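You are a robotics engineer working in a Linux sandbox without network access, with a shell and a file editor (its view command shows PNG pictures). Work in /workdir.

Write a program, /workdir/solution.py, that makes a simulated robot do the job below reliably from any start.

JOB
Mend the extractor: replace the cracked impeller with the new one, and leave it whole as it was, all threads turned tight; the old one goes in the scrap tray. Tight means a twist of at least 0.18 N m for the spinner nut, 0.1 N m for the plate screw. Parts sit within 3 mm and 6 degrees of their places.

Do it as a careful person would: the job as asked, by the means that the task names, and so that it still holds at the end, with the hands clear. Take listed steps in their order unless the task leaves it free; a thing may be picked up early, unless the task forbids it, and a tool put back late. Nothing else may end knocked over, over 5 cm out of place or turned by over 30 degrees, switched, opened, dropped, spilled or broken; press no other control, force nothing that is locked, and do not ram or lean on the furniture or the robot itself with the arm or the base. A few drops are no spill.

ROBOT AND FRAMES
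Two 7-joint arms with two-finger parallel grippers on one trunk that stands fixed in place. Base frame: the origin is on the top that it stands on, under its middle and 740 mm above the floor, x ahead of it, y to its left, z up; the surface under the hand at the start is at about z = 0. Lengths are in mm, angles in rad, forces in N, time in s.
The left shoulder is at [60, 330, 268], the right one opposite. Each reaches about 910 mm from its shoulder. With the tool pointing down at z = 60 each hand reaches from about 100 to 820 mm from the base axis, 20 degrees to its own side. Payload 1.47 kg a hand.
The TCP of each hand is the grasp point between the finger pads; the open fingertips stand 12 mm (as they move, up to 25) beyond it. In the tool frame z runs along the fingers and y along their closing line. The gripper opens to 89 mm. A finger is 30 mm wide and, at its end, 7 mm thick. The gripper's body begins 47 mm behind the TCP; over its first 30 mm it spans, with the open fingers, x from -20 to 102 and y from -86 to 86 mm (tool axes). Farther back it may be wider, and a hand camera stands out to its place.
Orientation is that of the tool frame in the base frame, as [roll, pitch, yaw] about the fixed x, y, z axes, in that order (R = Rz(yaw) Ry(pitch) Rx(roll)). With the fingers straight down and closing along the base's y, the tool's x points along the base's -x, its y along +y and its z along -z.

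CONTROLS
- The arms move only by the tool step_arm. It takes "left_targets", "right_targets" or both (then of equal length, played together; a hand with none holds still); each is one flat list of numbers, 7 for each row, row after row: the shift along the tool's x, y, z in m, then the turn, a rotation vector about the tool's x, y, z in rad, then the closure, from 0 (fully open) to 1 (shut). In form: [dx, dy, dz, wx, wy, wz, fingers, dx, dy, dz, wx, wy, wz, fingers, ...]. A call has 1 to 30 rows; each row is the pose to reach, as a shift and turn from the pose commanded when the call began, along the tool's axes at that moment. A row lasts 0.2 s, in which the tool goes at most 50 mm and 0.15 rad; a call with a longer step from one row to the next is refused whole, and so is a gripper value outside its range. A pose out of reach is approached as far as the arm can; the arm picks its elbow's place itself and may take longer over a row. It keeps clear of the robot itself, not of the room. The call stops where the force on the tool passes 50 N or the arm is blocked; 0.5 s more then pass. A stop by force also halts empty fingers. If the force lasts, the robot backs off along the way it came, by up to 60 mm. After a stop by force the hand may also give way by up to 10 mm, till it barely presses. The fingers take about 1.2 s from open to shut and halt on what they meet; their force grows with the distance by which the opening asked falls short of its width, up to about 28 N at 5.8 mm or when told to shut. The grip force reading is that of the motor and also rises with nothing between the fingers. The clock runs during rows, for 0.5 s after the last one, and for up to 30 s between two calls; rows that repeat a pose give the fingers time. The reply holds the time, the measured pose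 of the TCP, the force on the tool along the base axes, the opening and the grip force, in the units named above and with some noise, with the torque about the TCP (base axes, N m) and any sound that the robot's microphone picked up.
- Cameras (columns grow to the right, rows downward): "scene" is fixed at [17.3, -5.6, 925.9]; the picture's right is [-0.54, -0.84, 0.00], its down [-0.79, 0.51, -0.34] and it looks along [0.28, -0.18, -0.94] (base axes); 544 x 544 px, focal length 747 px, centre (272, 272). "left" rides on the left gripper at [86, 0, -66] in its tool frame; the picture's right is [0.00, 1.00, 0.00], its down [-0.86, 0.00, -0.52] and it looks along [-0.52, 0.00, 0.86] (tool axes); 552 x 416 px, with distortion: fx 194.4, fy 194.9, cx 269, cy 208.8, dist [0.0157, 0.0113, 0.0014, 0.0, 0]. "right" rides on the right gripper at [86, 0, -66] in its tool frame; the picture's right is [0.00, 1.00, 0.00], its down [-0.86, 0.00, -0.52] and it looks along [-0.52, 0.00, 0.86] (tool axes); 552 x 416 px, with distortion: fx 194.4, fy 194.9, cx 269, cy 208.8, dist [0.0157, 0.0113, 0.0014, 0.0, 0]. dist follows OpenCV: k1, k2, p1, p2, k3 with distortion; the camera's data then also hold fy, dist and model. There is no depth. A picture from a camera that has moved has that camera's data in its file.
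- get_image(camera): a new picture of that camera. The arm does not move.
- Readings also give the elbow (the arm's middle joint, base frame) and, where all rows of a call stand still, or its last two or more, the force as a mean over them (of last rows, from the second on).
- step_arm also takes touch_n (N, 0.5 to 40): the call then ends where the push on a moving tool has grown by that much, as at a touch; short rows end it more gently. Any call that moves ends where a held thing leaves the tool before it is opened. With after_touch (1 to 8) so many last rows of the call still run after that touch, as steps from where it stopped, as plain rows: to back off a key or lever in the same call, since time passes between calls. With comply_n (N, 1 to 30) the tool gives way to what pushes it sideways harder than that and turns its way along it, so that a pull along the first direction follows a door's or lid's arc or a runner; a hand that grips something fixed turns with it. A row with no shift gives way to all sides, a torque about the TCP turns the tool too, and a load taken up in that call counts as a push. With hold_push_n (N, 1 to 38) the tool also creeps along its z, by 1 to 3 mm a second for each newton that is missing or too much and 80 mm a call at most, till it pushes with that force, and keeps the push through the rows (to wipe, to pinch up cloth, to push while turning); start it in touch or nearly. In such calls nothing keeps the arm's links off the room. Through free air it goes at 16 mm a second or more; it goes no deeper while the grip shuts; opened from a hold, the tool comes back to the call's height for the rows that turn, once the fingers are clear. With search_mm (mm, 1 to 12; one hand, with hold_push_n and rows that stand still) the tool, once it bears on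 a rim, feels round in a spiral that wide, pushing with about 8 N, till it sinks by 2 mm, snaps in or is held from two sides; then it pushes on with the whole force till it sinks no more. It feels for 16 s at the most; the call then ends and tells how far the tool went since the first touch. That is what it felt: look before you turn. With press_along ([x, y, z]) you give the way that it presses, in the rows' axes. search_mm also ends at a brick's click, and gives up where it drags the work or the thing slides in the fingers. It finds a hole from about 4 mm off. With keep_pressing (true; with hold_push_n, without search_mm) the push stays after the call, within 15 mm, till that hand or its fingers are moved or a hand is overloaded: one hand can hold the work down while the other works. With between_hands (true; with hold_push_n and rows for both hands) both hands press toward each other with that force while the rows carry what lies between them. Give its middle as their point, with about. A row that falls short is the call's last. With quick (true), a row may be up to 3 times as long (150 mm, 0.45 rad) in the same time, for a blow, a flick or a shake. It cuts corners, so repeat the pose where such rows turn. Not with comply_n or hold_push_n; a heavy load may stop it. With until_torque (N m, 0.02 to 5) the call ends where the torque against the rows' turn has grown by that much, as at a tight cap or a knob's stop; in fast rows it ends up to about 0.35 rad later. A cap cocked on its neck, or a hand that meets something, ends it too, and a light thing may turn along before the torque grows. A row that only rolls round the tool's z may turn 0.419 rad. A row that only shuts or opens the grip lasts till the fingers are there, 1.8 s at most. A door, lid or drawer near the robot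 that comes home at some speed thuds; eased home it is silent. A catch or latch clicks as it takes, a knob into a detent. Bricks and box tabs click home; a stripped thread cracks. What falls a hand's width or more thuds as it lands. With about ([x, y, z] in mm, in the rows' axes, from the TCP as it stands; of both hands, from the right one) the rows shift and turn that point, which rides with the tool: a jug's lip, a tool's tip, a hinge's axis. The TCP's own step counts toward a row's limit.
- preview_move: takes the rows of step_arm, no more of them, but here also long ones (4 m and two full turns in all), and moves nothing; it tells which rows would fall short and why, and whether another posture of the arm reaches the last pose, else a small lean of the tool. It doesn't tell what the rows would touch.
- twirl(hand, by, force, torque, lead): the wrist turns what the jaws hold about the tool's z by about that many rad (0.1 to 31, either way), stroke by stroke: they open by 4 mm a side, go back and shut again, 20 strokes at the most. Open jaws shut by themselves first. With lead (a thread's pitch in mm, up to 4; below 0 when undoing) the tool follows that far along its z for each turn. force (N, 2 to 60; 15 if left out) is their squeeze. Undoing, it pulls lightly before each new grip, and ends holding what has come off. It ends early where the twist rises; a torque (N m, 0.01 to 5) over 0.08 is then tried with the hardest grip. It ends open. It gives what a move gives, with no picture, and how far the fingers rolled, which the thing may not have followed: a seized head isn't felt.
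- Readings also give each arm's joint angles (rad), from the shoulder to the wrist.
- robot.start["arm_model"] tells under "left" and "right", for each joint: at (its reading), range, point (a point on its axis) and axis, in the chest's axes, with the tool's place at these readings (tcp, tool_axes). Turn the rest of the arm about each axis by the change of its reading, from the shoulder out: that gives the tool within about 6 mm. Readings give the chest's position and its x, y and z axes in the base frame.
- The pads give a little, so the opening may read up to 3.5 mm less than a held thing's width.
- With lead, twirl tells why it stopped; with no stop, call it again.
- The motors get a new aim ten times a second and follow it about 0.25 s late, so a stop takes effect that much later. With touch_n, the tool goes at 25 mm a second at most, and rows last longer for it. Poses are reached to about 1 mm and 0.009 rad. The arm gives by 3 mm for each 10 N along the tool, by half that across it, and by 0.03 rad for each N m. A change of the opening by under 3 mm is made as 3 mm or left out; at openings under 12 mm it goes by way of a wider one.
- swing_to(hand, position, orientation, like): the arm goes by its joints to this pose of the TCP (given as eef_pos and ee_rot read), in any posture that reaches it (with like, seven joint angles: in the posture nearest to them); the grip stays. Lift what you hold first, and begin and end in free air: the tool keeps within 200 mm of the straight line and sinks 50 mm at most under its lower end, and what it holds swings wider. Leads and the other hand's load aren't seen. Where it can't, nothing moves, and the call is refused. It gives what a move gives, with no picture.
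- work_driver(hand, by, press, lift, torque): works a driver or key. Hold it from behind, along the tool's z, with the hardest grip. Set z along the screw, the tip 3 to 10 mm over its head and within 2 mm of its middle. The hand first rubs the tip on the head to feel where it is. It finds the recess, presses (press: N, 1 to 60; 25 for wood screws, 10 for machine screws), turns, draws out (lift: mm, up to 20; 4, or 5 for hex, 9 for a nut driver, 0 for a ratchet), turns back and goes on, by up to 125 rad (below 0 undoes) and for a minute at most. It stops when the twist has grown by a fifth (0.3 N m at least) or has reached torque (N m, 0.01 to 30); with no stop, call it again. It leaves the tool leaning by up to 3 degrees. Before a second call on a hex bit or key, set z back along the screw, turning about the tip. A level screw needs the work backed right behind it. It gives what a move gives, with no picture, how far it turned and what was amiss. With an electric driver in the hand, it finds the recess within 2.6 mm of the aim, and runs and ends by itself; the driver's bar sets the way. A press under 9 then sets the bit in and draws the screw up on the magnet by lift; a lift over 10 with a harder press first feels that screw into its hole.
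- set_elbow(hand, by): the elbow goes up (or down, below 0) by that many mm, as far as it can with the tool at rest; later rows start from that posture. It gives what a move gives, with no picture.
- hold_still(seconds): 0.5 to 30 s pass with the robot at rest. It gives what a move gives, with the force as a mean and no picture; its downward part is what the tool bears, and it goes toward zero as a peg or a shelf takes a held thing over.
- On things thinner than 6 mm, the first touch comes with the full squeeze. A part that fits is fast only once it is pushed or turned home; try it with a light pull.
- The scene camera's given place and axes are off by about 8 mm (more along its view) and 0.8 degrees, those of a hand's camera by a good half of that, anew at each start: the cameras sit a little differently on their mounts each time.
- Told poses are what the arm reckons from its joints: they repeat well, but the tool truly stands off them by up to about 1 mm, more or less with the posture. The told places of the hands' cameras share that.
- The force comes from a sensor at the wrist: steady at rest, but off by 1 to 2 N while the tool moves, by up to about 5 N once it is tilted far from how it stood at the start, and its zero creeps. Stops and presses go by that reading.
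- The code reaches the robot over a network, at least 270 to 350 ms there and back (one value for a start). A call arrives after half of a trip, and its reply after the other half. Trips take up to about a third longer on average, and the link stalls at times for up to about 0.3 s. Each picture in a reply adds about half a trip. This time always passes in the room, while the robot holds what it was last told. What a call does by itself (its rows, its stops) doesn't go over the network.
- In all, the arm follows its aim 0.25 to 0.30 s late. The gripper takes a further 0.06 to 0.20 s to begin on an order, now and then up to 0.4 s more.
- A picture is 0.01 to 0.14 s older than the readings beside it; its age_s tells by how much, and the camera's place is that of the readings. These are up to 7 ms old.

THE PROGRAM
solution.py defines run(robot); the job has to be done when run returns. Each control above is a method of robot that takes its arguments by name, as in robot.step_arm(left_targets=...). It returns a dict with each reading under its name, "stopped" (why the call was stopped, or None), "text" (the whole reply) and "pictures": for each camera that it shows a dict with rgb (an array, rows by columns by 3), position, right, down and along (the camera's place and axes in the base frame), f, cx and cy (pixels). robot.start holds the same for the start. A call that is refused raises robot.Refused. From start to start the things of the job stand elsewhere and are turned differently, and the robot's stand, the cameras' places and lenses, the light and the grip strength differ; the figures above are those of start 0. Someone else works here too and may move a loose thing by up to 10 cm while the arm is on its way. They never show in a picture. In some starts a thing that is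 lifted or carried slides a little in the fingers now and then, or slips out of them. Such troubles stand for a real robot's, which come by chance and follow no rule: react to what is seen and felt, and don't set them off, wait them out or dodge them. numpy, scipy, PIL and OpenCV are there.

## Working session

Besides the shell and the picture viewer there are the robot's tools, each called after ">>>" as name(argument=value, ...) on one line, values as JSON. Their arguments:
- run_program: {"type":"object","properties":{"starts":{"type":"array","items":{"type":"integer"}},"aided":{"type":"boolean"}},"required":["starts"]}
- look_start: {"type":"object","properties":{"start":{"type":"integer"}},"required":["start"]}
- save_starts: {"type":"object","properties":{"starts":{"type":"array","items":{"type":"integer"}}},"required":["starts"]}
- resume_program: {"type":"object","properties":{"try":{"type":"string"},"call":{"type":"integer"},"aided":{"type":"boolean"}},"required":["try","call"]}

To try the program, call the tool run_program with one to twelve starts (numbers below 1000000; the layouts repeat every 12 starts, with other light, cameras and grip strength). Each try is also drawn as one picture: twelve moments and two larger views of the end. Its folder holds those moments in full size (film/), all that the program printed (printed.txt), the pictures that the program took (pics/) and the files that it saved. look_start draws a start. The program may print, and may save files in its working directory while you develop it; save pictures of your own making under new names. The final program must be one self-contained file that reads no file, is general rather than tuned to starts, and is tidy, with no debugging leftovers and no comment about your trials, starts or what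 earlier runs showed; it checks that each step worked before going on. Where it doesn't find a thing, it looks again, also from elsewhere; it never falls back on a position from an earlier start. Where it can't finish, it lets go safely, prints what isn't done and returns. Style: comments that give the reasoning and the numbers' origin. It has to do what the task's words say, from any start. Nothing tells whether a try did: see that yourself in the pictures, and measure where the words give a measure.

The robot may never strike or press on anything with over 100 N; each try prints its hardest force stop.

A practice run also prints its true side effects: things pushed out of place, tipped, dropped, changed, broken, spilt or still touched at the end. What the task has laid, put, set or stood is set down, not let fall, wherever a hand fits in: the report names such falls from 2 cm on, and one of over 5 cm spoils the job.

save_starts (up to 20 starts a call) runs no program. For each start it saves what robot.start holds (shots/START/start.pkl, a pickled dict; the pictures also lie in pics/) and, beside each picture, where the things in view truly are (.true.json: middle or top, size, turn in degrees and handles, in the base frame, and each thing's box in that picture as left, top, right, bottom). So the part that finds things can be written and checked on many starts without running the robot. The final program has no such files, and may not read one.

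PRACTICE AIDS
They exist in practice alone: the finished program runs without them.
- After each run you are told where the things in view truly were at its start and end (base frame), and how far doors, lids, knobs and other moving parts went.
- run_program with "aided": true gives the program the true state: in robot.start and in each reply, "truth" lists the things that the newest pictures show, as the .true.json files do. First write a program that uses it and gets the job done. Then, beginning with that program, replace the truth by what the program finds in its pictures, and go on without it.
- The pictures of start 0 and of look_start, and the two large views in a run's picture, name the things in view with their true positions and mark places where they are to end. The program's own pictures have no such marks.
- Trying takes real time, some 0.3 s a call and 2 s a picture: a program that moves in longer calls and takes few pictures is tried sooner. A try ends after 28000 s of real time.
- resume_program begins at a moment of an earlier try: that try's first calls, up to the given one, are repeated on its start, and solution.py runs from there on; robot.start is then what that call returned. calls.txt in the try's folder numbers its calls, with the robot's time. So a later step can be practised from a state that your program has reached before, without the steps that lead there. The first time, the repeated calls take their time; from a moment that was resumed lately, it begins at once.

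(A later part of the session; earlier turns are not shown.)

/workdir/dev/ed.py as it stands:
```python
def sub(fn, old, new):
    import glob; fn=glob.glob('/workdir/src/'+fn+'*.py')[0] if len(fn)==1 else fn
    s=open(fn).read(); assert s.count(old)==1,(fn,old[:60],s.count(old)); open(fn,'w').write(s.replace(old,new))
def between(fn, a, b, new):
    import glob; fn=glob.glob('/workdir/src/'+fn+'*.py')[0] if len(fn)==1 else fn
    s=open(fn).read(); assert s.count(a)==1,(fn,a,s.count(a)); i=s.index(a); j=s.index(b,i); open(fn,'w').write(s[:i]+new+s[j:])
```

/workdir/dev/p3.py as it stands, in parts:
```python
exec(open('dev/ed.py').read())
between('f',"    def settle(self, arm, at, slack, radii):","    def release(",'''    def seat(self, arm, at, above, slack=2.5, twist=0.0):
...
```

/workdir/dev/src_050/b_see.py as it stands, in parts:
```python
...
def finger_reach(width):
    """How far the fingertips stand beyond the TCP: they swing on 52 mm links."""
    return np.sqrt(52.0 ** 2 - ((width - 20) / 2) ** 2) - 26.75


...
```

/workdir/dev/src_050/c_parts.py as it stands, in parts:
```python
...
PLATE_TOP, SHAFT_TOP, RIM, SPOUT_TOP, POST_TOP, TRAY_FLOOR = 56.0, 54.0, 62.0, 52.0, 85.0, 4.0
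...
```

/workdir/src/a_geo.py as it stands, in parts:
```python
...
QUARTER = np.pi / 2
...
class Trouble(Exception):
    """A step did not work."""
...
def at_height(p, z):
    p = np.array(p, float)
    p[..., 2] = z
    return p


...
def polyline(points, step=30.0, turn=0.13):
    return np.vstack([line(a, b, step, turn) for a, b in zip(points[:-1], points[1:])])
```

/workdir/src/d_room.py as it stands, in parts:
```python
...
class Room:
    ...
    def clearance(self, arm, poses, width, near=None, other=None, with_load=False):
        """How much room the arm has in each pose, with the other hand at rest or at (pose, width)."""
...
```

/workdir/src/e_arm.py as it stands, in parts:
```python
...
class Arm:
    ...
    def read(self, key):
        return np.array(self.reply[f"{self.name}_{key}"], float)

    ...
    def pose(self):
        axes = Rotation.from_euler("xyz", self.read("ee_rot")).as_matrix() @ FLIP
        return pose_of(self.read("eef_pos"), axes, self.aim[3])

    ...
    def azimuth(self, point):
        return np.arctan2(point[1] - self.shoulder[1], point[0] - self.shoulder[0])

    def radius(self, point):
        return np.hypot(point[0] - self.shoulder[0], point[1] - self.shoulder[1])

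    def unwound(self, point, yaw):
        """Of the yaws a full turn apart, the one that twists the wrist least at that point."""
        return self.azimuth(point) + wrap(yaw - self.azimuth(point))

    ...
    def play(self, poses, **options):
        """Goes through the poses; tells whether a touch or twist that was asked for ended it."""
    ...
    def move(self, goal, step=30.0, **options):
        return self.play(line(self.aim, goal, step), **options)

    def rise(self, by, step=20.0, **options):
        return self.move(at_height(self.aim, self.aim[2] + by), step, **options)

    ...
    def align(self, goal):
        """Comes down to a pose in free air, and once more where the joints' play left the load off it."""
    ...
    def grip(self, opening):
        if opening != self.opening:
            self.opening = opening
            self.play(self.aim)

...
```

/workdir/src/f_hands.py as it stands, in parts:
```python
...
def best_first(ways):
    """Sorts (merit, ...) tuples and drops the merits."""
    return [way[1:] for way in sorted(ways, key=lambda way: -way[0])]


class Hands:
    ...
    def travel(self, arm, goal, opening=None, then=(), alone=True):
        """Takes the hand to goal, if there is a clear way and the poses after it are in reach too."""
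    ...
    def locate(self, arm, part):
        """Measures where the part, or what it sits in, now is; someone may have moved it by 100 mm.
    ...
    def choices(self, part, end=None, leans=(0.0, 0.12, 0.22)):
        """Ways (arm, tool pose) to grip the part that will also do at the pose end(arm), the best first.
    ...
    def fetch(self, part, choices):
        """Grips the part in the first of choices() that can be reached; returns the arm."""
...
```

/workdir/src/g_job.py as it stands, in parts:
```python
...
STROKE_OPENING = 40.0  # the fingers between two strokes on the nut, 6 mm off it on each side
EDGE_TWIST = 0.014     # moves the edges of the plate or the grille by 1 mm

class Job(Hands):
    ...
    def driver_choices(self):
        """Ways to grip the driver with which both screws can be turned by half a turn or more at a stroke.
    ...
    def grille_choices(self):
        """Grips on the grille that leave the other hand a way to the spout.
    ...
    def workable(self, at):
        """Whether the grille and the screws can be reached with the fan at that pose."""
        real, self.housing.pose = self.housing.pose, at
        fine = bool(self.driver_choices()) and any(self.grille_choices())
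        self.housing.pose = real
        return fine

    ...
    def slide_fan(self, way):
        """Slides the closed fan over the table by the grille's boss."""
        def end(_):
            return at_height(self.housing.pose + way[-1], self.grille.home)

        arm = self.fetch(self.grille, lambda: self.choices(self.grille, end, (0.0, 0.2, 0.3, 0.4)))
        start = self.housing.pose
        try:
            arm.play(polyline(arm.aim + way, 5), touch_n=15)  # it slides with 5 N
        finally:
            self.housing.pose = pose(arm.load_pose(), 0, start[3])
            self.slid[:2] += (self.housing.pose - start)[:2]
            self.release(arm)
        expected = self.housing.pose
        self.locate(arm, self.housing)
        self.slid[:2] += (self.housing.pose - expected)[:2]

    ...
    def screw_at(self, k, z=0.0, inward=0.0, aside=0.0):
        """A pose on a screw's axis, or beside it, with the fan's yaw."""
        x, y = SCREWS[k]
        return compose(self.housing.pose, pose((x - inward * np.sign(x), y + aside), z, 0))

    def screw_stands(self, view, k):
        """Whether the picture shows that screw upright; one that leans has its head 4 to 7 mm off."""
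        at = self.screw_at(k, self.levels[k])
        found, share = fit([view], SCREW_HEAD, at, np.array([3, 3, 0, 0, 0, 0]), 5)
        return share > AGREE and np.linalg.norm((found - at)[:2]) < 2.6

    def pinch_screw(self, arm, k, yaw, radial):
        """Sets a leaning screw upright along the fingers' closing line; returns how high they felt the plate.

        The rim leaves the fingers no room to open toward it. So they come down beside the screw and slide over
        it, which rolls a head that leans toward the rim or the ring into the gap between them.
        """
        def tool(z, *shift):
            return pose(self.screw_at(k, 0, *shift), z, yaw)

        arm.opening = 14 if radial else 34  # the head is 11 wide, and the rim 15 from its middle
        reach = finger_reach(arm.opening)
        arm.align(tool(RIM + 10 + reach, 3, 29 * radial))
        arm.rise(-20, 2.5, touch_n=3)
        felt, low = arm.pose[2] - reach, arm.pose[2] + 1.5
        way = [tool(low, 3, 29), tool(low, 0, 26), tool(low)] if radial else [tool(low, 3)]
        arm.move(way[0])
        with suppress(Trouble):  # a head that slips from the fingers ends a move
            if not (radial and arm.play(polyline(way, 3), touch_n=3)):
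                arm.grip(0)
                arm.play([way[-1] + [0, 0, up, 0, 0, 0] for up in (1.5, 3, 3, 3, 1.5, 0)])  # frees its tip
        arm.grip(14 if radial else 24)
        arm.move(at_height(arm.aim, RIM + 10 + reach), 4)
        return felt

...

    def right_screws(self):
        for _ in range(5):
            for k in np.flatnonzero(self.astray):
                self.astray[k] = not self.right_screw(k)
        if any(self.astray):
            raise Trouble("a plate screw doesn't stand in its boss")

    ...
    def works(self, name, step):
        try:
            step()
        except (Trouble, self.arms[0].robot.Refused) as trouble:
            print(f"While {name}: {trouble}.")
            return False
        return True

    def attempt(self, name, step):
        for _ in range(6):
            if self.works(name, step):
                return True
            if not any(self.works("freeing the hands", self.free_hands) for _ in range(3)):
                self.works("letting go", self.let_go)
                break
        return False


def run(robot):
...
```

```bash
cd /workdir && cat > /tmp/p1.py <<'E'
exec(open('dev/ed.py').read())
between('g','    def pinch_screw(','    def right_screws(', '''    def funnel_screw(self, arm, k, yaw, radial):
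        """Pushes a screw's head over its boss, along the fingers' closing line; returns how high they felt the plate.

        They never close on it, for a screw that is let go under strain springs away. The rim leaves them no room
        to open toward it, so there they come down beside the screw and slide over it with a fixed gap.
        """
        def tool(z, *shift):
            return pose(self.screw_at(k, 0, *shift), z, yaw)

        arm.opening = FUNNEL if radial else 34
        reach = finger_reach(arm.opening)
        arm.align(tool(RIM + 10 + reach, 3, 29 * radial))
        arm.rise(-20, 2.5, touch_n=3)
        felt, low = arm.pose[2] - reach, arm.pose[2] + 1.5
        arm.move(tool(low, 3, 29 * radial))
        if radial:
            arm.play(polyline([arm.aim, tool(low, 0, 26), tool(low)], 3), touch_n=3)
        else:
            arm.grip(FUNNEL)
            arm.grip(24)
        arm.move(at_height(arm.aim, RIM + 10 + reach), 4)
        return felt

    def right_screw(self, k):
        """Funnels a screw from two sides in turn; tells whether it and the plate were already right."""
        ways, at = [], self.screw_at(k)
        for arm, turn, quarter in product(self.arms, (0, np.pi), (QUARTER, -QUARTER)):
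            middle = arm.unwound(at, at[3] + turn + quarter / 2)
            tools = np.array([pose(at, z, middle + t * quarter) for z in (140, 82) for t in (-0.5, 0.5)])
            room = self.room.clearance(arm, tools, 34, self.housing.pose).min()
            if room > 5:
                merit = min(room, 30) - 4 * abs(middle - arm.azimuth(at)) - arm.radius(at) / 40 + 10 * arm.at_work
                ways.append((merit, arm, tools))
        arm, tools = next(((arm, tools) for arm, tools in best_first(ways) if self.travel(arm, tools[0], 34, tools[1:])),
                          (None, None))
        if arm is None:
            raise Trouble("no hand can reach a plate screw")
        stands = self.screw_stands(self.locate(arm, self.housing), k)
        if np.hypot(*(self.screw_at(k) - arm.aim)[:2]) > 12:
            return False  # the fan isn't where it was
        right = self.funnel_screw(arm, k, tools[0, 3], False) < PLATE_TOP + 2 and stands
        if not right:
            self.funnel_screw(arm, k, tools[1, 3], True)
            self.funnel_screw(arm, k, tools[0, 3], False)
        arm.move(at_height(arm.aim, 140), 15)
        return right

''')
sub('g','EDGE_TWIST = 0.014 ','FUNNEL = 13.0          # a gap that lets a screw\'s head through, which is 11 wide\nEDGE_TWIST = 0.014 ')
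sub('g','np.linalg.norm((found - at)[:2]) < 2.6','np.linalg.norm((found - at)[:2]) < 2.4')
sub('g','''        fine = bool(self.driver_choices()) and any(self.grille_choices())''','''        fine = bool(self.driver_choices()) and (not self.closed or any(self.grille_choices()))''')
sub('g','''        """Slides the closed fan over the table by the grille's boss."""
        def end(_):
            return at_height(self.housing.pose + way[-1], self.grille.home)

        arm = self.fetch(self.grille, lambda: self.choices(self.grille, end, (0.0, 0.2, 0.3, 0.4)))
''','''        """Slides the fan over the table by the uppermost part that sits in it."""
        def end(_):
            return at_height(self.housing.pose + way[-1], part.at[2])

        part = next((part for part in (self.grille, self.plate, self.nut, self.old, self.new) if not part.aside), None)
        if part is None:
            raise Trouble("there is nothing to slide the fan by")
        arm = self.fetch(part, lambda: self.choices(part, end, (0.0, 0.2, 0.3, 0.4)))
''')
sub('g','''                self.works("letting go", self.let_go)
                break
''','''                self.works("letting go", self.let_go)
                break
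            if not self.closed:  # someone may have pushed the fan to where it can't be worked on
                self.works("making room", self.make_room)
''')
E
cat dev/ed.py; python3 /tmp/p1.py; grep -n "aside" src/c_parts.py src/d_room.py | head -20; cat src/d_room.py
```

```text
def sub(fn, old, new):
    import glob; fn=glob.glob('/workdir/src/'+fn+'*.py')[0] if len(fn)==1 else fn
    s=open(fn).read(); assert s.count(old)==1,(fn,old[:60],s.count(old)); open(fn,'w').write(s.replace(old,new))
def between(fn, a, b, new):
    import glob; fn=glob.glob('/workdir/src/'+fn+'*.py')[0] if len(fn)==1 else fn
    s=open(fn).read(); assert s.count(a)==1,(fn,a,s.count(a)); i=s.index(a); j=s.index(b,i); open(fn,'w').write(s[:i]+new+s[j:])
src/d_room.py:196:            back, aside = flat @ heading(self.easel[3]), flat @ heading(self.easel[3] + QUARTER)
src/d_room.py:198:            gaps.append(np.max([np.abs(aside) - half, over, -back, points[..., 2] - height], 0) - 5)
src/d_room.py:259:        poses = np.array([pose(spot, 0, arm.azimuth(spot) + turn + aside) for spot in spots for aside in (0, 0.5, -0.5)])
# ---------------------------------------------------------------------------------- the room

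MAP = grid((160, 0), (500, 760), 5, 0)  # all of the table that a hand can reach
EASEL = (210.0, 193.0, 265.0)  # the leaflet's easel: half width, depth, height


def table_map(views):
    """Which cells of MAP show bare table, and which were seen at all.

    The table's colour is the commonest one ahead of the robot. Ratios of colours stay the same
    in shadow, and tell it from the stand and everything white. The floor is much like it, so the
    map ends where the smooth area does: at the step in brightness along the table's edges.
    """
    ahead = (MAP[..., 0] > 100) & (MAP[..., 0] < 340) & (np.abs(MAP[..., 1]) < 450)
    seen, bare, smooth = np.zeros((3, *MAP.shape[:2]))
    for view in views:
        pixels = view.project(MAP)
        visible = view.sees(pixels)
        image = np.log(cv2.GaussianBlur(view.rgb, (0, 0), 1.2) + 5)
        steps = view.sample(cv2.morphologyEx(image[..., 1], cv2.MORPH_GRADIENT, np.ones((5, 5))), pixels)
        red, green, blue = np.moveaxis(view.sample(image, pixels), -1, 0)
        colour = np.stack([red - green, green - blue, green], -1)
        off = colour - np.median(colour[visible & ahead], 0)
        alike = visible & np.all(np.abs(off - [0.01, 0.01, -0.25]) < [0.055, 0.08, 0.8], -1)
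        seen += visible
        bare += alike
        smooth += alike & (steps < 0.09)

    def area(votes):  # a cell may be hidden from most sides
        cells = ndimage.binary_opening(votes >= np.maximum(0.3 * seen, 1), np.ones((4, 4)))
        labels, _ = ndimage.label(cells)
        return np.isin(labels, labels[ahead & cells])

    core = area(smooth)
    rows, columns = (np.flatnonzero(core.sum(axis) > 35) for axis in (1, 0))
    bounds = np.zeros_like(core)
    bounds[rows[0]:rows[-1] + 1, columns[0]:columns[-1] + 1] = True
    return area(bare * bounds), seen > 0


def find_easel(table, seen):
    """The middle of the easel's front foot, with yaw pointing to its back, and the match's score.

    In the table map it is the one straight-edged blank of its width with table on three sides.
    """
    signs = np.where(table, -1, 1).astype(np.float32) * seen
    spots = grid((0, 0), 260, 5, 0)
    best = (0.0, None)
    for yaw in np.arange(0, 2 * np.pi, 0.04):
        x, y = np.moveaxis(np.abs((spots @ frame(pose((0, 0), 0, yaw)))[..., :2] - [40, 0]), -1, 0)
        inside = (x < 40) & (y < EASEL[0])
        front = ~inside & (y < EASEL[0]) & (x < 70) & (spots[..., :2] @ heading(yaw) < 0)
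        ends = (x < 40) & (y >= EASEL[0]) & (y < EASEL[0] + 40)
        shape = inside / inside.sum() - 0.6 * front / front.sum() - 0.4 * ends / ends.sum()
        match = cv2.filter2D(signs, -1, shape.astype(np.float32) / 2, borderType=cv2.BORDER_CONSTANT)
        cell = np.unravel_index(match.argmax(), match.shape)
        if match[cell] > best[0]:
            best = (float(match[cell]), pose(MAP[cell], 0, yaw))
    return best[1], best[0]


def find_stand(views, stand):
    """The stand's pose, and in how many pictures the driver shows in it.

    The driver is the one upright thing that is red at its cap, dark below and red again at its
    collar. The stand's base then lies on that side of it where the pictures show most wood.
    """
    votes = 0
    for view in views:
        pixels = [view.project(MAP + [0, 0, z]) for z in (205, 160, 124)]
        cap, shank, collar = (view.sample(view.plane("red"), p) for p in pixels)
        dark = 110 + view.sample(view.plane("dark"), pixels[1])
        likeness = np.min([cap / 70, collar / 50, dark / 30, (30 - shank) / 20], 0).clip(0, 1) * view.sees(pixels[0])
        votes += cv2.blur(cv2.dilate(cv2.blur(np.float32(likeness), (3, 3)), np.ones((4, 4), np.uint8)), (4, 4))
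    bore = MAP[np.unravel_index(votes.argmax(), votes.shape)]
    base = grid((0, 0), stand.half - 5, 8, 12).reshape(-1, 3)

    def wood(at):
        pixels = [(view, view.project(place(at, base))) for view in views]
        return np.mean(np.concatenate([[0]] + [view.sample(view.plane("wood"), p)[view.sees(p)] for view, p in pixels]))

    poses = [compose(pose(bore, 0, yaw), pose(np.negative(BORE), 0, 0)) for yaw in np.arange(-np.pi, np.pi, 0.1)]
    return max(poses, key=wood), float(votes.max())


def find_spout(views, at):
    """Of the four quarter turns of the fan's pose, the one that puts the spout where the pictures show it."""
    x, y, half_x, half_y, top = SPOUT
    spots = grid((x, y + 8), (half_x + 14, half_y + 6), 3, top).reshape(-1, 3)
    out = np.max(np.abs(spots[:, :2] - [x, y]) - [half_x, half_y], 1)

    def contrast(turned):
        gains = [0]
        for view in views:
            pixels = view.project(place(turned, spots))
            white, seen = view.sample(view.plane("white"), pixels), view.sees(pixels)
            if seen.mean() > 0.8:
                gains.append(white[seen & (out < -4)].mean() - white[seen & (out > 4)].mean())
        return np.mean(gains)

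    return max((at + [0, 0, 0, k * QUARTER, 0, 0] for k in range(4)), key=contrast)


def hand_balls(width):
    """Balls (x, y, height over the TCP, radius) that fill the hand, its camera and the wrist."""
    side, tip = width / 2, 15 - finger_reach(width)
    return np.array([(0, s * y, z, r) for s in (-1, 1) for y, z, r in
                     ((side, tip, 15), (side + 8, 22, 16), (side + 22, 47, 22), (34, 85, 32))]
                    + [(0, 0, 78, 42), (0, 0, 125, 48), (0, 0, 175, 48), (0, 0, 235, 52),
                       (86, 0, 70, 22), (60, 0, 108, 18)], float)


def arm_balls(arm, poses, width):
    """Centres (pose, ball, xyz) and radii of balls on the hand and the forearm, and the arm's slack.

    The slack is how far each pose lies inside the arm's range, in mm or the like. The wrist
    stands 247 over the TCP and 76 toward the shoulder; upper arm and forearm are 298 and 351
    long. With the wrist under 150 from the shoulder the elbow is at its stop, and the arm then
    swings it out sideways, where these balls no longer tell where it is.
    """
    axes, hand = frame(poses), hand_balls(width)
    up = axes[..., 2]
    wrist = poses[:, :3] + 247 * up
    out = (wrist - arm.shoulder) * [1, 1, 0]
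    radius = np.linalg.norm(out, axis=1)
    out /= radius[:, None] + 1e-9
    azimuth = np.arctan2(out[:, 1], out[:, 0])
    wrist -= 76 * (out - np.sum(out * up, 1, keepdims=True) * up)
    offset = wrist - arm.shoulder
    span = np.linalg.norm(offset, axis=1)
    rise = (np.arctan2(offset[:, 2], np.sum(offset * out, 1))
            + np.arccos(np.clip((298 ** 2 + span ** 2 - 351 ** 2) / (2 * 298 * span), -1, 1)))
    elbow = arm.shoulder + 298 * (np.cos(rise)[:, None] * out + np.sin(rise)[:, None] * [0, 0, 1])
    forearm = wrist[:, None] + np.linspace(0, 1, 5)[:, None] * (elbow - wrist)[:, None]
    centres = np.concatenate([poses[:, None, :3] + hand[:, :3] @ axes.transpose(0, 2, 1), forearm], 1)
    twist, swing = np.abs(poses[:, 3] - azimuth), np.abs(azimuth)
    slack = np.min([640 - span, 2 * (span - 150), 600 * (2.66 - rise), 100 * (3.3 - twist), 100 * (2.7 - swing)], 0)
    return centres, np.r_[hand[:, 3], np.full(5, 58.0)], slack


def rod_distance(points, a, b):
    a, along = np.array(a, float), np.subtract(b, a)
    t = np.clip((points - a) @ along / (along @ along), 0, 1)
    return np.linalg.norm(points - a - t[..., None] * along, axis=-1)


def base_distance(points, arm):
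    return rod_distance(points, arm.shoulder * [1, 1, 0], arm.shoulder + [0, 0, 20]) - 66


class Room:
    """Everything that a hand or its load must keep clear of."""

    def __init__(self, arms, parts):
        self.arms, self.parts = arms, parts
        self.easel = self.table = None
        self.walls = (-np.inf, np.inf, np.inf)
        self.known_free = max(arm.aim[0] for arm in arms) + 50  # no wall stands where a hand started

    def survey(self, views):
        """Maps the table's top and the easel, once the parts are known."""
        self.easel, self.walls = None, (-np.inf, np.inf, np.inf)
        self.table, seen = table_map(views)
        hidden = self.distance(MAP) < 20
        easel, score = find_easel(self.table, seen & ~hidden)
        self.easel = easel if score > 0.72 else None
        x, y, _ = MAP[self.table].T
        self.walls = y.min(), y.max(), max(x.max(), self.known_free)  # one may stand at each edge
        self.table |= hidden & np.all((MAP >= [x.min(), y.min(), 0]) & (MAP <= [x.max(), y.max(), 0]), -1)

    def table_room(self, points):
        """How far the points lie inside the bare table."""
        cells = np.round((points[..., 1::-1] - MAP[0, 0, 1::-1]) / 5)
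        room = 5 * ndimage.distance_transform_edt(np.pad(self.table, 1))
        return ndimage.map_coordinates(room, np.moveaxis(cells + 1, -1, 0), order=0)

    def distance(self, points, near=None, bases=True):
        """From points to the nearest fixture or part, but for held parts and those stacked at near."""
        right, left, ahead = self.walls
        gaps = [points[..., 1] - right, left - points[..., 1], ahead - points[..., 0]]
        boxes = [(pose((0, 0), 0, 0), (-22, 0, 84, 45, 112))]  # the foot and plate of the robot's mast
        for part in self.parts:
            at, held = part.at, any(arm.load is part for arm in self.arms)
            if at is None or held:
                continue
            if near is None or cdist([at[:2]], np.atleast_2d(near)[:, :2]).min() > max(0.7 * part.half[0], 30):
                boxes += [(at, box) for box in part.boxes]
        for at, (x, y, half_x, half_y, top) in boxes:
            flat = points[..., :2] - at[:2]
            out = np.stack([np.abs(flat @ heading(at[3]) - x) - half_x,
                            np.abs(flat @ heading(at[3] + QUARTER) - y) - half_y, points[..., 2] - at[2] - top])
            gaps.append(np.linalg.norm(np.maximum(out, 0), axis=0) + np.minimum(out.max(0), 0))
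        if self.easel is not None:
            half, depth, height = EASEL
            flat = points[..., :2] - self.easel[:2]
            back, aside = flat @ heading(self.easel[3]), flat @ heading(self.easel[3] + QUARTER)
            over = (points[..., 2] * depth - back * height) / np.hypot(depth, height)
            gaps.append(np.max([np.abs(aside) - half, over, -back, points[..., 2] - height], 0) - 5)
        gaps.append(rod_distance(points, (0, 0, 100), (-150, 0, 800)) - 24)  # the mast's pole
        gaps += [base_distance(points, arm) for arm in self.arms if bases]
        return np.min(gaps, 0)

    def clearance(self, arm, poses, width, near=None, other=None, with_load=False):
        """How much room the arm has in each pose, with the other hand at rest or at (pose, width)."""
        poses = np.atleast_2d(poses)
        centres, radii, slack = arm_balls(arm, poses, width)
        if with_load and arm.load is not None:
            outline = place(arm.held, arm.load.outline)
            centres = np.concatenate([poses[:, None, :3] + outline @ frame(poses).transpose(0, 2, 1), centres], 1)
            radii = np.r_[np.zeros(len(outline)), radii]
        other_pose, other_width = other or (arm.other.rest, OPEN)
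        theirs, sizes, _ = arm_balls(arm.other, other_pose[None], other_width)
        # Its upper arm starts from a link that stands out toward the robot's middle.
        link = arm.other.shoulder + [*(80 * heading(arm.other.azimuth(other_pose) - arm.other.side * QUARTER)), 5]
        theirs = np.vstack([theirs[0], np.linspace(link, theirs[0, -1], 4)])
        between = cdist(centres.reshape(-1, 3), theirs) - np.r_[sizes, np.full(4, 60)]
        own = base_distance(centres, arm)
        own[:, -5:] = np.inf  # the forearm folds over its own base as far as the elbow's stop lets it
        gaps = np.min([self.distance(centres, near, bases=False), own, base_distance(centres, arm.other),
                       between.min(1).reshape(own.shape)], 0) - radii
        return np.minimum(gaps.min(1), slack)

    def routes(self, arm, start, goal, width, other):
        """Clear ways past the other hand at (pose, width) as lists of corners, the quickest first; low ones for a load."""
        def room(poses):
            return self.clearance(arm, poses, width, other=other, with_load=True).min()

        margin = min(12.0, room([start, goal]) - 1)
        low, top = sorted([start[2], goal[2]])
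        levels = [top] + [z for z in np.arange(100, 420, 40.0) if z > low and abs(z - top) > 10]
        ways = [[start, goal], [start, at_height(start, goal[2]), goal], [start, at_height(goal, start[2]), goal]]
        widest = max(abs(start[1]), abs(goal[1]), 330)
        for z in levels:
            ends = at_height(start, z), at_height(goal, z)
            ways.append([start, *ends, goal])
            for x in (150, 230, 310, 390):
                for y in np.arange(-480.0, 481, 80):
                    if abs(y) <= widest:
                        for yaw in ((start[3] + goal[3]) / 2, arm.azimuth((x, y))):
                            ways.append([start, ends[0], pose((x, y), z, yaw), ends[1], goal])

        def cost(way):
            steps = np.diff(way, axis=0)
            rows = np.maximum(np.linalg.norm(steps[:, :3], axis=1) / 40, np.linalg.norm(steps[:, 3:], axis=1) / 0.14)
            return np.sum(rows + 1.5 * (rows > 0)) + (way[1][2] / 15 if arm.load is not None and len(way) > 3 else 0)

        for way in sorted(ways, key=cost):
            if room(way) >= margin and room(polyline(way, 15, 0.15)) >= margin:
                yield way

    def free_spots(self, arm, part, near, turn):
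        """Poses for the part on bare table, within the arm's easy reach, nearest to near first.

        turn is the part's yaw in the hand, which faces away from its shoulder, more or less.
        """
        spots = MAP[::4, ::4].reshape(-1, 3)
        reach = arm.radius(spots.T)
        spots = spots[(reach > 220) & (reach < 620) & (spots[:, 0] > 80) & (self.table_room(spots) > 50)]
        poses = np.array([pose(spot, 0, arm.azimuth(spot) + turn + aside) for spot in spots for aside in (0, 0.5, -0.5)])
        poses = poses.reshape(-1, 6)
        cover = np.vstack([part.outline, part.outline / 2, [(0, 0, 0)]])
        cover = poses[:, None, :3] + cover @ frame(poses).transpose(0, 2, 1)
        room = np.minimum(self.table_room(cover), self.distance(cover)).min(1, initial=40)
        cost = np.linalg.norm(poses[:, :2] - near[:2], axis=1) - 6 * room
        for at in poses[np.argsort(cost + 1e4 * (room < 18), kind="stable")][:np.sum(room >= 18)]:
            tool = pose(at, part.grip_height, at[3] - turn)
            if self.clearance(arm, [tool, tool + [0, 0, 90, 0, 0, 0]], OPEN).min() > 20:
                yield at

    def slides(self, housing, margin):
        """Ways along which the fan can be slid, as lists of shifts from where it is, the shortest first."""
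        start, shifts = housing.pose, grid((0, 0), 200, 10, 0)
        outline = place(start, np.vstack([housing.outline, square(SPOUT[2:4], 0, 3)[0] + [*SPOUT[:2], 0]]))
        points = shifts[:, :, None] + outline
        room, first = self.distance(points, start).min(-1), (len(shifts) // 2,) * 2
        free = (room >= min(room[first] - 1, margin)) & (self.table_room(points) > 0).all(-1)
        ways = [[first]]
        for way in ways:
            yield [pose(shifts[cell], 0, 0) for cell in way]
            for step in ((0, 1), (1, 0), (0, -1), (-1, 0), (1, 1), (-1, 1), (1, -1), (-1, -1)):
                cell = tuple(np.clip(np.add(way[-1], step), 0, len(shifts) - 1))
                if free[cell] and cell != first:
                    free[cell] = False
                    ways.append([*way, cell])
```

```bash
cd /workdir && cat src/b_see.py
```

```text
# ---------------------------------------------------------------------------------- the parts

class Edge:
    """Points on a visible edge of a part, with their outward normals, in the part's axes.

    With a width it is a bright strip of that width, else a step down in the colour channel.
    Where the camera stands outside a side wall, the outline runs along the wall's foot instead.
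    """

    def __init__(self, outline, channel, width=0.0, foot=None):
        self.points, self.normals = outline
        self.channel, self.width = channel, width
        self.foot = None if foot is None else foot[0]


def square(half, z, count=12):
    t, one = np.linspace(-0.85, 0.85, count), np.ones(count)
    unit = np.vstack([np.c_[one, t], np.c_[t, one], np.c_[-one, t], np.c_[t, -one]])
    return np.c_[unit * half, np.full(4 * count, z)], np.c_[np.trunc(unit), np.zeros(4 * count)]


def ring(radius, z, centre=(0.0, 0.0), count=36):
    normals = np.c_[heading(np.arange(count) * 2 * np.pi / count).T, np.zeros(count)]
    return normals * radius + [centre[0], centre[1], z], normals


def mirrored(points, normal):
    """These points and their mirror images across the x axis, all with one normal."""
    points, normals = np.array(points, float), np.tile(np.array(normal, float), (len(points), 1))
    return np.vstack([points, points * [1, -1, 1]]), np.vstack([normals, normals * [1, -1, 1]])


class Part:
    """A thing's shape and, once it is known, its pose.

    half, height: the box around it, with more boxes (x, y, half x, half y, top) in extra;
    period: the turn after which its edges look the same (0: round);
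    grip: height of the TCP over its underside, the part's width there, and the opening to come in
    with; home: the height of its underside in the fan.
    """

    def __init__(self, name, half, height, period, edges, grip=(0, 0, 0), home=0.0, extra=()):
        self.name, self.half, self.height = name, np.broadcast_to(half, 2), height
        self.period, self.edges, self.home = period, edges, home
        self.grip_height, self.grip_width, self.opening = grip
        self.grip_turns = np.arange(0, 6.28, period or np.pi / 8)  # the hand's yaws, from the part's
        self.boxes = [(0, 0, *self.half, height), *extra]
        outline = square(self.half, 0, 8)[0] if period else ring(self.half[0], 0, count=12)[0]
        corners = [(x, y, 0) for x in (-self.half[0], self.half[0]) for y in (-self.half[1], self.half[1])]
        self.outline = np.vstack([outline, corners]) if period else outline
        self.play = np.array([5, 1, 3, 0.02, 0.06, 0.005])  # how far it may lie off in the fingers
        self.pose = None  # set only while it lies loose, out of its place in its host
        self.host, self.seat = None, pose((0, 0), home, 0)

    @property
    def at(self):
        if self.pose is not None:
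            return self.pose.copy()
        return None if self.host is None or self.host.pose is None else compose(self.host.pose, self.seat)

    @property
    def aside(self):
        return self.pose is not None and self.pose[2] < 8


# ---------------------------------------------------------------------------------- pictures

# Mixes of red, green and blue in which each part stands out from the table and its neighbours.
CHANNELS = {"white": (0.1, 0.4, 0.5), "dark": (-0.4, -0.4, -0.2), "red": (1.0, -1.0, 0.0),
            "green": (-0.6, 1.0, 0.0), "blue": (-1.0, 0.2, 0.8), "wood": (0.25, 0.75, -1.0),
            "steel": (1.0, 0.0, 0.0)}


def finger_reach(width):
    """How far the fingertips stand beyond the TCP: they swing on 52 mm links."""
    return np.sqrt(52.0 ** 2 - ((width - 20) / 2) ** 2) - 26.75


class View:
    """One picture of a hand camera. mount is that camera's shared, calibrated mounting error."""

    def __init__(self, picture, tool, width, mount):
        self.rgb = picture["rgb"].astype(np.float32)
        self.told_origin = np.array(picture["position"], float)
        self.told_axes = np.array([picture["right"], picture["down"], picture["along"]], float).T
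        self.focal = np.array([picture["f"], picture.get("fy", picture["f"])])
        self.centre = np.array([picture["cx"], picture["cy"]])
        self.dist = np.array(picture.get("dist", np.zeros(5)), float)
        self.tool, self.mount, self.planes = tool, mount, {}

        # The fingers, their links and the gripper's body (from 27 mm behind the TCP) hide the rest.
        clear = np.ones(self.rgb.shape[:2], np.uint8)
        inner, tip = width / 2 - 1, -finger_reach(width) - 1
        for side in (-1, 1):
            for outline in (((inner, tip), (inner + 9, tip), (inner, 25), (inner + 17, 25)),
                            ((inner, 8), (inner + 26, 8), (inner - 8, 45), (inner + 50, 45))):
                corners = [(x, side * y, z) for x in (-17, 17) for y, z in outline]
                pixels = self.project(place(tool, corners), np.zeros(6))
                cv2.fillConvexPoly(clear, cv2.convexHull(pixels.astype(np.int32)), 0)
        clear[int(self.project(place(tool, (0, 0, 38)), np.zeros(6))[1]):] = 0
        self.clear = cv2.erode(clear, np.ones((11, 11), np.uint8), borderValue=0)

    def hide(self, part, at):
        """Leaves out the part at that pose, and what lies behind it."""
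        points = place(at, np.vstack([part.outline, part.outline + [0, 0, part.height]]))
        hull = cv2.convexHull(self.project(points).astype(np.int32))
        cv2.fillConvexPoly(self.clear, hull, 0)
        cv2.polylines(self.clear, [hull], True, 0, 11)

    def camera(self, mount=None):
        mount = self.mount if mount is None else mount
        return (self.told_origin + self.told_axes @ mount[:3],
                self.told_axes @ Rotation.from_rotvec(mount[3:]).as_matrix())

    def project(self, points, mount=None):
        origin, axes = self.camera(mount)
        c = (np.asarray(points) - origin) @ axes
        depth = np.maximum(c[..., 2], 0.3 * np.abs(c[..., :2]).max(-1) + 1e-6)  # keeps what is behind outside
        x, y = c[..., 0] / depth, c[..., 1] / depth
        k1, k2, p1, p2, k3 = self.dist
        r2 = x * x + y * y
        gain = 1 + r2 * (k1 + r2 * (k2 + r2 * k3))
        return self.centre + self.focal * np.stack([x * gain + 2 * p1 * x * y + p2 * (r2 + 2 * x * x),
                                                    y * gain + 2 * p2 * x * y + p1 * (r2 + 2 * y * y)], -1)

    def plane(self, channel):
        if channel not in self.planes:
            self.planes[channel] = self.rgb @ np.float32(CHANNELS[channel])
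        return self.planes[channel]

    def sample(self, image, pixels):
        pixels = np.asarray(pixels, np.float32)
        flat = pixels.reshape(-1, pixels.shape[-2], 2)
        return cv2.remap(image, flat, None, cv2.INTER_LINEAR).reshape(pixels.shape[:-1] + image.shape[2:])

    def sees(self, pixels):
        return self.sample(self.clear, pixels) > 0

    def trace(self, edge, points, normals, reach):
        """Seeks the edge within reach pixels across each expected point.

        Returns the pixels found, the directions sought in, which were in view and which showed it.
        """
        pixels = self.project(points)
        along = self.project(points + np.cross(normals, [0, 0, 1])) - pixels
        along /= np.linalg.norm(along, axis=1, keepdims=True) + 1e-9
        across = along[:, ::-1] * [1, -1]
        scale = np.sum((self.project(points + normals) - pixels) * across, 1)
        across *= np.sign(scale)[:, None]
        steps = np.arange(-reach, reach + 0.1, 0.25)

        def drop(offset):
            def profile(shift):
                spots = pixels[:, None] + (steps + (offset + shift)[:, None])[..., None] * across[:, None]
                return sum(self.sample(self.plane(edge.channel), spots + a * along[:, None]) for a in (-1.5, 0, 1.5))
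            return (profile(-0.75) - profile(0.75)) / 3

        half = edge.width * np.abs(scale) / 2
        strength = np.maximum(drop(half), 0)
        if edge.width:
            strength = np.sqrt(strength * np.maximum(-drop(-half), 0))
        strength = ndimage.gaussian_filter1d(strength, 2, axis=1, mode="nearest")
        best = strength.argmax(1)
        inside = np.clip(best, 1, len(steps) - 2)
        before, peak, after = (strength[np.arange(len(points)), inside + k] for k in (-1, 0, 1))
        fine = np.clip((before - after) / (2 * (before - 2 * peak + after) - 1e-6), -1, 1)
        found = pixels + (steps[inside] + 0.25 * fine)[:, None] * across
        visible = self.sees(pixels)
        return found, across, visible, visible & (best == inside) & (peak > 5)  # 5: above the grain


def grid(centre, half, cell, z):
    """A level grid of points; rows run along y, columns along x."""
    half = np.broadcast_to(half, 2)
    x, y = (centre[k] + cell * np.arange(-(half[k] // cell), half[k] // cell + 1) for k in (0, 1))
    return np.stack(np.broadcast_arrays(x[None], y[:, None], float(z)), -1)


def stencil(edge_list, yaw, cell):
    """What the edges look like from straight above: +1 on their bright side, -1 on the dark one."""
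    band = 2.5 * cell
    size = int((max(np.linalg.norm(e.points[:, :2], axis=1).max() + e.width for e in edge_list) + band) / cell) + 1
    spots = grid((0, 0), size * cell, cell, 0) @ frame(pose((0, 0), 0, yaw))
    image = np.zeros(spots.shape[:2], np.float32)
    for edge in edge_list:
        apart, nearest = cKDTree(edge.points[:, :2]).query(spots[..., :2])
        out = np.sum((spots - edge.points[nearest]) * edge.normals[nearest], -1)
        if edge.width:
            out = np.abs(out) - edge.width / 2
        spacing = np.linalg.norm(edge.points[1] - edge.points[0])
        near = (np.abs(out) < band) & (apart < band + edge.width / 2 + spacing / 2)
        image[near] = np.clip(-2 * out[near] / cell, -1, 1)
    used = image != 0
    image[used] -= image[used].mean()
    return image / np.linalg.norm(image), used.astype(np.float32)


def search(views, part, z, centre, half):
    """The best match for a part that stands at height z, within half of centre: (pose, score).

    Each picture is laid flat at the height of the part's first edge and correlated with the
    stencil. Only a real part lies at the same place in all of them; the leaflet's prints do not.
    """
    level = part.edges[0].points[0, 2]
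    edge_list = [e for e in part.edges if abs(e.points[0, 2] - level) < 3]
    cell = float(np.clip(part.half[0] / 18, 1, 2.5 if len(edge_list) > 1 or part.edges[0].width else 4))
    spots = grid(centre, np.add(half, 1.5 * part.half[0]), cell, z + level)
    yaws = np.arange(0, part.period, 0.06) if part.period else [0.0]
    stencils = [stencil(edge_list, yaw, cell) for yaw in yaws]
    used = np.max([u for _, u in stencils], 0)
    scores, turns = [], []
    for view in views:
        pixels = view.project(spots)
        seen = view.sees(pixels)
        flat = view.sample(view.plane(edge_list[0].channel), pixels)
        flat = np.where(seen, flat - np.median(flat[seen]) if seen.any() else 0, 0).astype(np.float32)
        mean, power = (cv2.filter2D(f, -1, used / used.sum()) for f in (flat, flat * flat))
        spread = np.sqrt(np.maximum(power - mean * mean, 0) + 10 ** 2)  # 10: less is no contrast
        match = np.array([cv2.filter2D(flat, -1, s) / np.sqrt(u.sum()) for s, u in stencils]) / spread
        scores.append(match.max(0))
        turns.append(match.argmax(0))
    # Uncalibrated cameras are off by up to 12 mm each.
    slack = np.ones((2 * int(12 / cell) + 1,) * 2, np.uint8)
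    scores = np.array(scores) * np.all(np.abs(spots[..., :2] - centre[:2]) <= half, -1)
    votes = sum(cv2.dilate(np.maximum(s, 0) ** 3, slack) for s in scores)
    scores *= cv2.dilate(np.uint8(votes >= votes.max()), slack)
    k, row, column = np.unravel_index(scores.argmax(), scores.shape)
    return pose(spots[row, column], z, yaws[turns[k][row, column]]), float(scores[k, row, column])


# How far each of a pose's six numbers may be off before a fit (0: it is taken as known).
STANDING = np.array([20, 20, 0, 0.3, 0, 0])
ANY_HEIGHT = np.array([20, 20, 20, 0.3, 0, 0])
FALLEN = np.array([20, 20, 10, 0.3, 0.03, 0.03])
MOUNTING = np.array([5, 5, 5, 0.01, 0.01, 0.01])  # as far as the cameras are said to be off


def fit(views, part, guess, doubt=STANDING, reach=6.0, seems_at=None, about=np.zeros(6)):
    """Fits the part's edges to the pictures: (pose, share of the points in view that agree).

    doubt is given for the pose about in the part's axes, reach in pixels. Given the pose at which the
    part seems to be in each picture, the mounting error of their camera is fitted too, and stored.
    """
    calibrate = seems_at is not None
    doubt = np.r_[doubt * [1, 1, 1, part.period > 0, 1, 1], MOUNTING * calibrate]
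    free = doubt > 0
    now = np.r_[np.zeros(6), views[0].mount]
    pivot, back = compose(guess, about), inverse(about)
    axes = frame(pivot)
    least = 0.3 * sum(len(edge.points) for edge in part.edges)  # a few points prove nothing

    def misses(values):
        trial = now.copy()
        trial[free] = values
        return np.concatenate([
            np.sum((view.project(pivot[:3] + place(trial, points) @ axes.T, trial[6:] if calibrate else None)
                    - found) * across, 1) for view, points, found, across in matches])

    for pixels in (reach, max(0.6 * reach, 3), 3, 2.5):
        matches, in_view = [], 0
        for view, at in zip(views, seems_at or [compose(compose(pivot, now[:6]), back)] * len(views)):
            eye = (view.camera()[0] - at[:3]) @ frame(at)
            rows = []
            for edge in part.edges:
                points = edge.points
                if edge.foot is not None:
                    outside = np.sum((eye - points) * edge.normals, 1) > 0
                    points = np.where(outside[:, None], edge.foot, points)
                found, across, visible, good = view.trace(edge, place(at, points), edge.normals @ frame(at).T, pixels)
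                rows.append((place(back, points[good]), found[good], across[good]))
                in_view += visible.sum()
            matches.append((view, *map(np.vstack, zip(*rows))))
        if sum(len(m[1]) for m in matches) < 8:
            return guess.copy(), 0.0
        soft = 4.0 if seems_at else pixels / 6  # misses beyond this many pixels count ever less
        now[free] = least_squares(lambda v: np.r_[soft * np.arcsinh(misses(v) / soft), v / doubt[free]],
                                  now[free], x_scale=doubt[free], max_nfev=15).x
        seems_at = None
        if calibrate:
            views[0].mount[:] = now[6:]
    agreeing = np.sum(np.abs(misses(now[free])) < 1.2)
    return compose(compose(pivot, now[:6]), back), float(agreeing / max(in_view, least))


def seeming_pose(view, part, near, half):
    """Where a camera that isn't calibrated shows the part, at whatever height: (pose, share)."""
    guess, _ = max((search([view], part, near[2] + up, near, half) for up in (-10, -5, 0, 5, 10)), key=lambda s: s[1])
    guess[3] = near[3] + wrap(guess[3] - near[3], part.period)
    return fit([view], part, guess, ANY_HEIGHT, 4)
```

```bash
cd /workdir && python3 - <<'E'
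exec(open('dev/ed.py').read())
sub('g',"self.old, self.new) if not part.aside), None)","self.old, self.new) if part.pose is None),\n                    None)")
E
cat src/c_parts.py; grep -E "fit\[|search|^While" runs/048_start156/log.txt | head -50 | cut -c1-140; cat dev/h.py
```

```text
# Measures of the extractor and its driver, taken from close pictures and by touch.
PLATE_TOP, SHAFT_TOP, RIM, SPOUT_TOP, POST_TOP, TRAY_FLOOR = 56.0, 54.0, 62.0, 52.0, 85.0, 4.0
SPOUT = (22.0, 97.0, 35.0, 17.0, SPOUT_TOP)  # on the housing's +y side
SCREWS = ((61.2, 0.0), (-61.2, 0.0))
SCREW_IN, SCREW_OUT = 57.0, 63.0  # height of the driver's tip in a screw that is tight or free
SCREW_RECESS, SCREW_PITCH = 3.0, 1.0
SCREW_HANG = 10.0  # how far a free screw hangs below the plate
SCREW_TURNS = 6.55  # the thread's six turns, and half a turn to be sure
NUT_PITCH, NUT_TURNS = 1.25, 6.4
BORE = (-33.0, 27.5)  # the driver's place in its stand


def make_parts():
    louvres = [Edge(square(half, 15.8), "white", 6.0) for half in (63.05, 51.7, 40.3, 29.1)]
    # The driver's edges are those of its red cap and collar, on the flat (+x) that faces the camera.
    handle = [Edge(mirrored([(15.6, y, 189.4) for y in (5.5, 7, 8.5)], (1, 0, 0)), "red"),
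              Edge(mirrored([(10.3, y, 125.2) for y in (1, 3, 5)], (-1, 0, 0)), "red"),
              Edge(mirrored([(9.0, y, 103.0) for y in (1, 2.5, 4)], (1, 0, 0)), "red"),
              Edge(mirrored([(x, 14.8, 197.0) for x in (2, 5, 8)], (0, 1, 0)), "red"),
              Edge(mirrored([(3.0, 11.9, z) for z in (108, 112)], (0, 1, 0)), "red")]
    rings = [[Edge(ring(39.75, 34), channel, 8.5, foot=ring(39.75, 32.7))] for channel in ("white", "green")]
    parts = housing, grille, plate, nut, old, new, _, stand, driver = [
        Part("housing", 80, RIM, QUARTER, [Edge(square(78, 59.7, 20), "white", 4.0)], extra=[SPOUT]),
        Part("grille", 80, 32, QUARTER, louvres + [Edge(square(21, 31, 6), "white")], (43, 42, 62), 57.7),
        Part("plate", 75.5, 15, QUARTER, [Edge(square(75.5, 2.7, 20), "blue", foot=square(75.5, 0, 20))],
             (20.5, 82, OPEN), 52.0),
        Part("nut", 14, 20, 0, [Edge(ring(11.8, 15.5), "red", foot=ring(13.3, 0))], (30, 27.6, 44), 42.0),
        Part("old impeller", 44, 34, 0, rings[0], (38, 23.3, 38), 12.0),
        Part("new impeller", 44, 34, 0, rings[1], (38, 23.3, 38), 12.0),
        Part("tray", (75, 65), 30, np.pi, [Edge(square((75, 65), 30), "red", foot=square((72, 62), 0))]),
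        Part("stand", (55, 47.5), 32, np.pi, [Edge(square((55, 47.5), 12), "wood", foot=square((55, 47.5), 0))],
             extra=[(*BORE, 18, 18, POST_TOP)]),
        Part("driver", 17, 205, QUARTER, handle, (172, 31.7, 55), 12.0),
    ]
    for part in (grille, plate, nut, old, new):
        part.host = housing
    driver.host, driver.seat[:2] = stand, BORE
    plate.grip_turns += QUARTER / 2  # on the diagonal, clear of its bars and screws, with both screws in view
    old.play = new.play = np.array([4, 1, 2, 0, 0.03, 0.003])
    nut.play = np.array([4, 1, 0.5, 0, 0, 0])  # too small for a picture to tell its lean
    return parts


# Marks that are measured from close up: the end of the driver's shaft, a screw's head, the stand's bore.
TIP = [Edge(mirrored([(0.3, y, 0) for y in (0.2, 0.5, 0.8, 1.1)], (1, 0, 0)), "dark"),
       Edge(mirrored([(0, 2.7, z) for z in (6, 7.5, 9, 10.5)], (0, 1, 0)), "dark")]
SCREW_HEAD = Part("screw", 4.7, 3, 0, [Edge(ring(4.7, 2, count=16), "steel")])
BORE_MOUTH = Part("bore", 3.1, 0, 0, [Edge(ring(3.1, 0, count=16), "dark")])


    search grille (212.5 -177.5 57.7 y79.1 l0.0,0.0) 0.51
    search new impeller (184.4 24.4 0.0 y0.0 l0.0,0.0) 0.83
    search tray (236.0 -388.0 0.0 y72.2 l0.0,0.0) 0.84
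While finding the things: the right camera's pictures of the grille don't agree.
    search grille (212.5 -177.5 57.7 y79.1 l0.0,0.0) 0.49
    search new impeller (184.4 24.4 0.0 y0.0 l0.0,0.0) 0.84
    search tray (236.0 -388.0 0.0 y72.2 l0.0,0.0) 0.85
While finding the things: the right camera's pictures of the grille don't agree.
    search grille (212.5 -177.5 57.7 y79.1 l0.0,0.0) 0.48
    search new impeller (184.4 24.4 0.0 y0.0 l0.0,0.0) 0.83
    search tray (236.0 -388.0 0.0 y72.2 l0.0,0.0) 0.84
    search grille (215.0 -175.0 47.7 y79.1 l0.0,0.0) 0.46
    search grille (217.5 -175.0 52.7 y79.1 l0.0,0.0) 0.45
    search grille (210.0 -160.0 57.7 y79.1 l0.0,0.0) 0.30
    search grille (230.0 -187.5 62.7 y79.1 l0.0,0.0) 0.18
    search grille (220.0 -165.0 67.7 y79.1 l0.0,0.0) 0.19
    fit[12] grille x1 (217.0 -175.5 50.0 y78.2 l0.0,0.0) share 0.73 moved 3.1 
    search grille (225.0 -177.5 47.7 y79.1 l0.0,0.0) 0.55
    search grille (212.5 -175.0 52.7 y79.1 l0.0,0.0) 0.45
    search grille (215.0 -162.5 57.7 y79.1 l0.0,0.0) 0.27
    search grille (122.5 -157.5 62.7 y79.1 l0.0,0.0) 0.21
    search grille (227.5 -167.5 67.7 y79.1 l0.0,0.0) 0.35
    fit[13] grille x1 (223.6 -177.1 49.8 y78.3 l0.0,0.0) share 0.82 moved 2.6 
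    search grille (218.6 -167.1 47.7 y79.1 l0.0,0.0) 0.46
    search grille (218.6 -169.6 52.7 y79.1 l0.0,0.0) 0.38
    search grille (218.6 -179.6 57.7 y79.1 l0.0,0.0) 0.28
    search grille (218.6 -179.6 62.7 y75.6 l0.0,0.0) 0.24
    search grille (221.1 -179.6 67.7 y79.1 l0.0,0.0) 0.32
    fit[16] grille x1 (219.2 -168.8 50.6 y78.2 l0.0,0.0) share 0.57 moved 3.4 
While finding the things: the right camera's pictures of the grille don't agree.
    search grille (212.5 -177.5 57.7 y79.1 l0.0,0.0) 0.47
    search new impeller (184.4 24.4 0.0 y0.0 l0.0,0.0) 0.84
    search tray (236.0 -388.0 0.0 y72.2 l0.0,0.0) 0.85
While finding the things: the right camera's pictures of the grille don't agree.
    search grille (212.5 -177.5 57.7 y79.1 l0.0,0.0) 0.46
    search new impeller (184.4 24.4 0.0 y0.0 l0.0,0.0) 0.83
    search tray (236.0 -388.0 0.0 y72.2 l0.0,0.0) 0.84
While finding the things: the left camera's pictures of the grille don't agree.
    search grille (212.5 -177.5 57.7 y79.1 l0.0,0.0) 0.48
    search new impeller (184.4 24.4 0.0 y0.0 l0.0,0.0) 0.82
    search tray (236.0 -388.0 0.0 y72.2 l0.0,0.0) 0.85
While finding the things: the right camera's pictures of the grille don't agree.
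import sys,glob,pickle,json,time
import numpy as np, cv2
np.set_printoptions(precision=2, suppress=True, linewidth=220)
def shots(run,start=None):
    return pickle.load(open(sorted(glob.glob(f'/workdir/runs/{run:03d}_start{start if start is not None else "*"}/shots.pkl'))[0],'rb'))
def save(fn,ims,cols):
    ims=[np.dstack([i]*3) if i.ndim==2 else i for i in ims]
    h=max(i.shape[0] for i in ims);w=max(i.shape[1] for i in ims)
    W=np.zeros((h*((len(ims)+cols-1)//cols),w*cols,3),np.uint8)
    for k,i in enumerate(ims): W[h*(k//cols):h*(k//cols)+i.shape[0],w*(k%cols):w*(k%cols)+i.shape[1]]=np.clip(i,0,255)
    cv2.imwrite(fn,W[...,::-1])
def truth(S,name):
    for P in S:
        for t in P.get('truth') or []:
            if t['name']==name and 'centre' in t: return np.r_[t['centre'],t['yaw']]
def src(*names):
    for n in names: exec(compile(open(glob.glob(f'/workdir/src/{n}*.py')[0]).read(),n,'exec'),globals())
def view(P,mount=None):
    o=np.array(P['position']);C=np.array([P['right'],P['down'],P['along']]).T
    a=np.arctan2(.52,.854); M=np.array([[0,1,0],[-np.cos(a),0,-np.sin(a)],[-np.sin(a),0,np.cos(a)]]).T
    tool=P['pose'] if 'pose' in P else pose_of(P['p'],P['R']@FLIP,0)
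    return View(P,tool,P['w'],np.zeros(6) if mount is None else mount)
def draw(v,part,p,scale=2,box=None):
    im=cv2.resize(v.rgb.astype(np.uint8),None,fx=scale,fy=scale,interpolation=cv2.INTER_CUBIC)
    im[cv2.resize(v.clear,None,fx=scale,fy=scale)==0,2]=255
    eye=(v.camera()[0]-p[:3])@frame(p); allp=[]
    for e in part.edges:
        pts=e.points
        if e.foot is not None: pts=np.where((np.sum((eye-pts)*e.normals,1)>0)[:,None],e.foot,pts)
        uv=(v.project(place(p,pts))+.5)*scale-.5; allp.append(uv)
        for q in uv: cv2.circle(im,(int(q[0]*8),int(q[1]*8)),10,(255,0,255),-1,cv2.LINE_AA,3)
    if box:
        c=np.vstack(allp).mean(0); im=cv2.getRectSubPix(im,(box,box),(float(c[0]),float(c[1])))
    return im
def fake(tool,w=89,rgb=None):
    a=np.arctan2(.52,.854); M=np.array([[0,1,0],[-np.cos(a),0,-np.sin(a)],[-np.sin(a),0,np.cos(a)]]).T
    R=frame(tool)@FLIP; C=R@M
    P=dict(rgb=np.zeros((416,552,3),np.uint8) if rgb is None else rgb,position=tool[:3]+R@[86.4,0,-66.6],right=C[:,0],down=C[:,1],along=C[:,2],f=194.4,fy=194.9,cx=269,cy=208.8,dist=[0.0157,0.0113,0.0014,0,0])
    return View(P,tool,w,np.zeros(6))
def unproject(v,uv):
    K=np.array([[v.focal[0],0,v.centre[0]],[0,v.focal[1],v.centre[1]],[0,0,1]]); o,C=v.camera()
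    xy=cv2.undistortPoints(np.array(uv,float).reshape(-1,1,2),K,v.dist).reshape(-1,2); d=np.c_[xy,np.ones(len(xy))]@C.T
    return o,d
def onplane(v,uv,p,axis,val):
    o,d=unproject(v,uv); F=frame(p); o=(o-p[:3])@F; d=d@F
    return o+d*((val-o[axis])/d[:,axis])[:,None]
def flat(v,p,z,half,cell):
    G=grid((0,0),half,cell,z); return v.sample(v.rgb,v.project(place(p,G)))[::-1]
class Stub:
    class Refused(Exception): pass
    def __init__(s): s.start=pickle.load(open(sorted(glob.glob('/workdir/shots/*/start.pkl'))[0],'rb'))
def offjob(run,start,k='end'):
    job=Job(Stub()); S=pickle.loads(pickle.load(open(f'/workdir/runs/{run:03d}_start{start}/snaps.pkl','rb'))[k][1])
    for p in job.room.parts: p.pose=S['parts'].get(p.name)
    for a in job.arms:
        d=S['arms'][a.name]; a.mount[:]=d['mount']; a.aim=a.rest.copy(); a.opening=89
    job.room.easel,job.room.table,w=S['room']
    job.room.walls=w if len(w)==3 else (*w,max(MAP[job.room.table][:,0].max(),595 if start%12==4 else 0))
    if run<=35:
        e,w=job.room.easel,job.room.walls; job.room.easel=None; job.room.walls=(-1e9,1e9,1e9); x,y,_=MAP[job.room.table].T
        job.room.table|=(job.room.distance(MAP)<20)&np.all((MAP>=[x.min(),y.min(),0])&(MAP<=[x.max(),y.max(),0]),-1); job.room.easel,job.room.walls=e,w
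    vars(job).update(S['job']); return job
```

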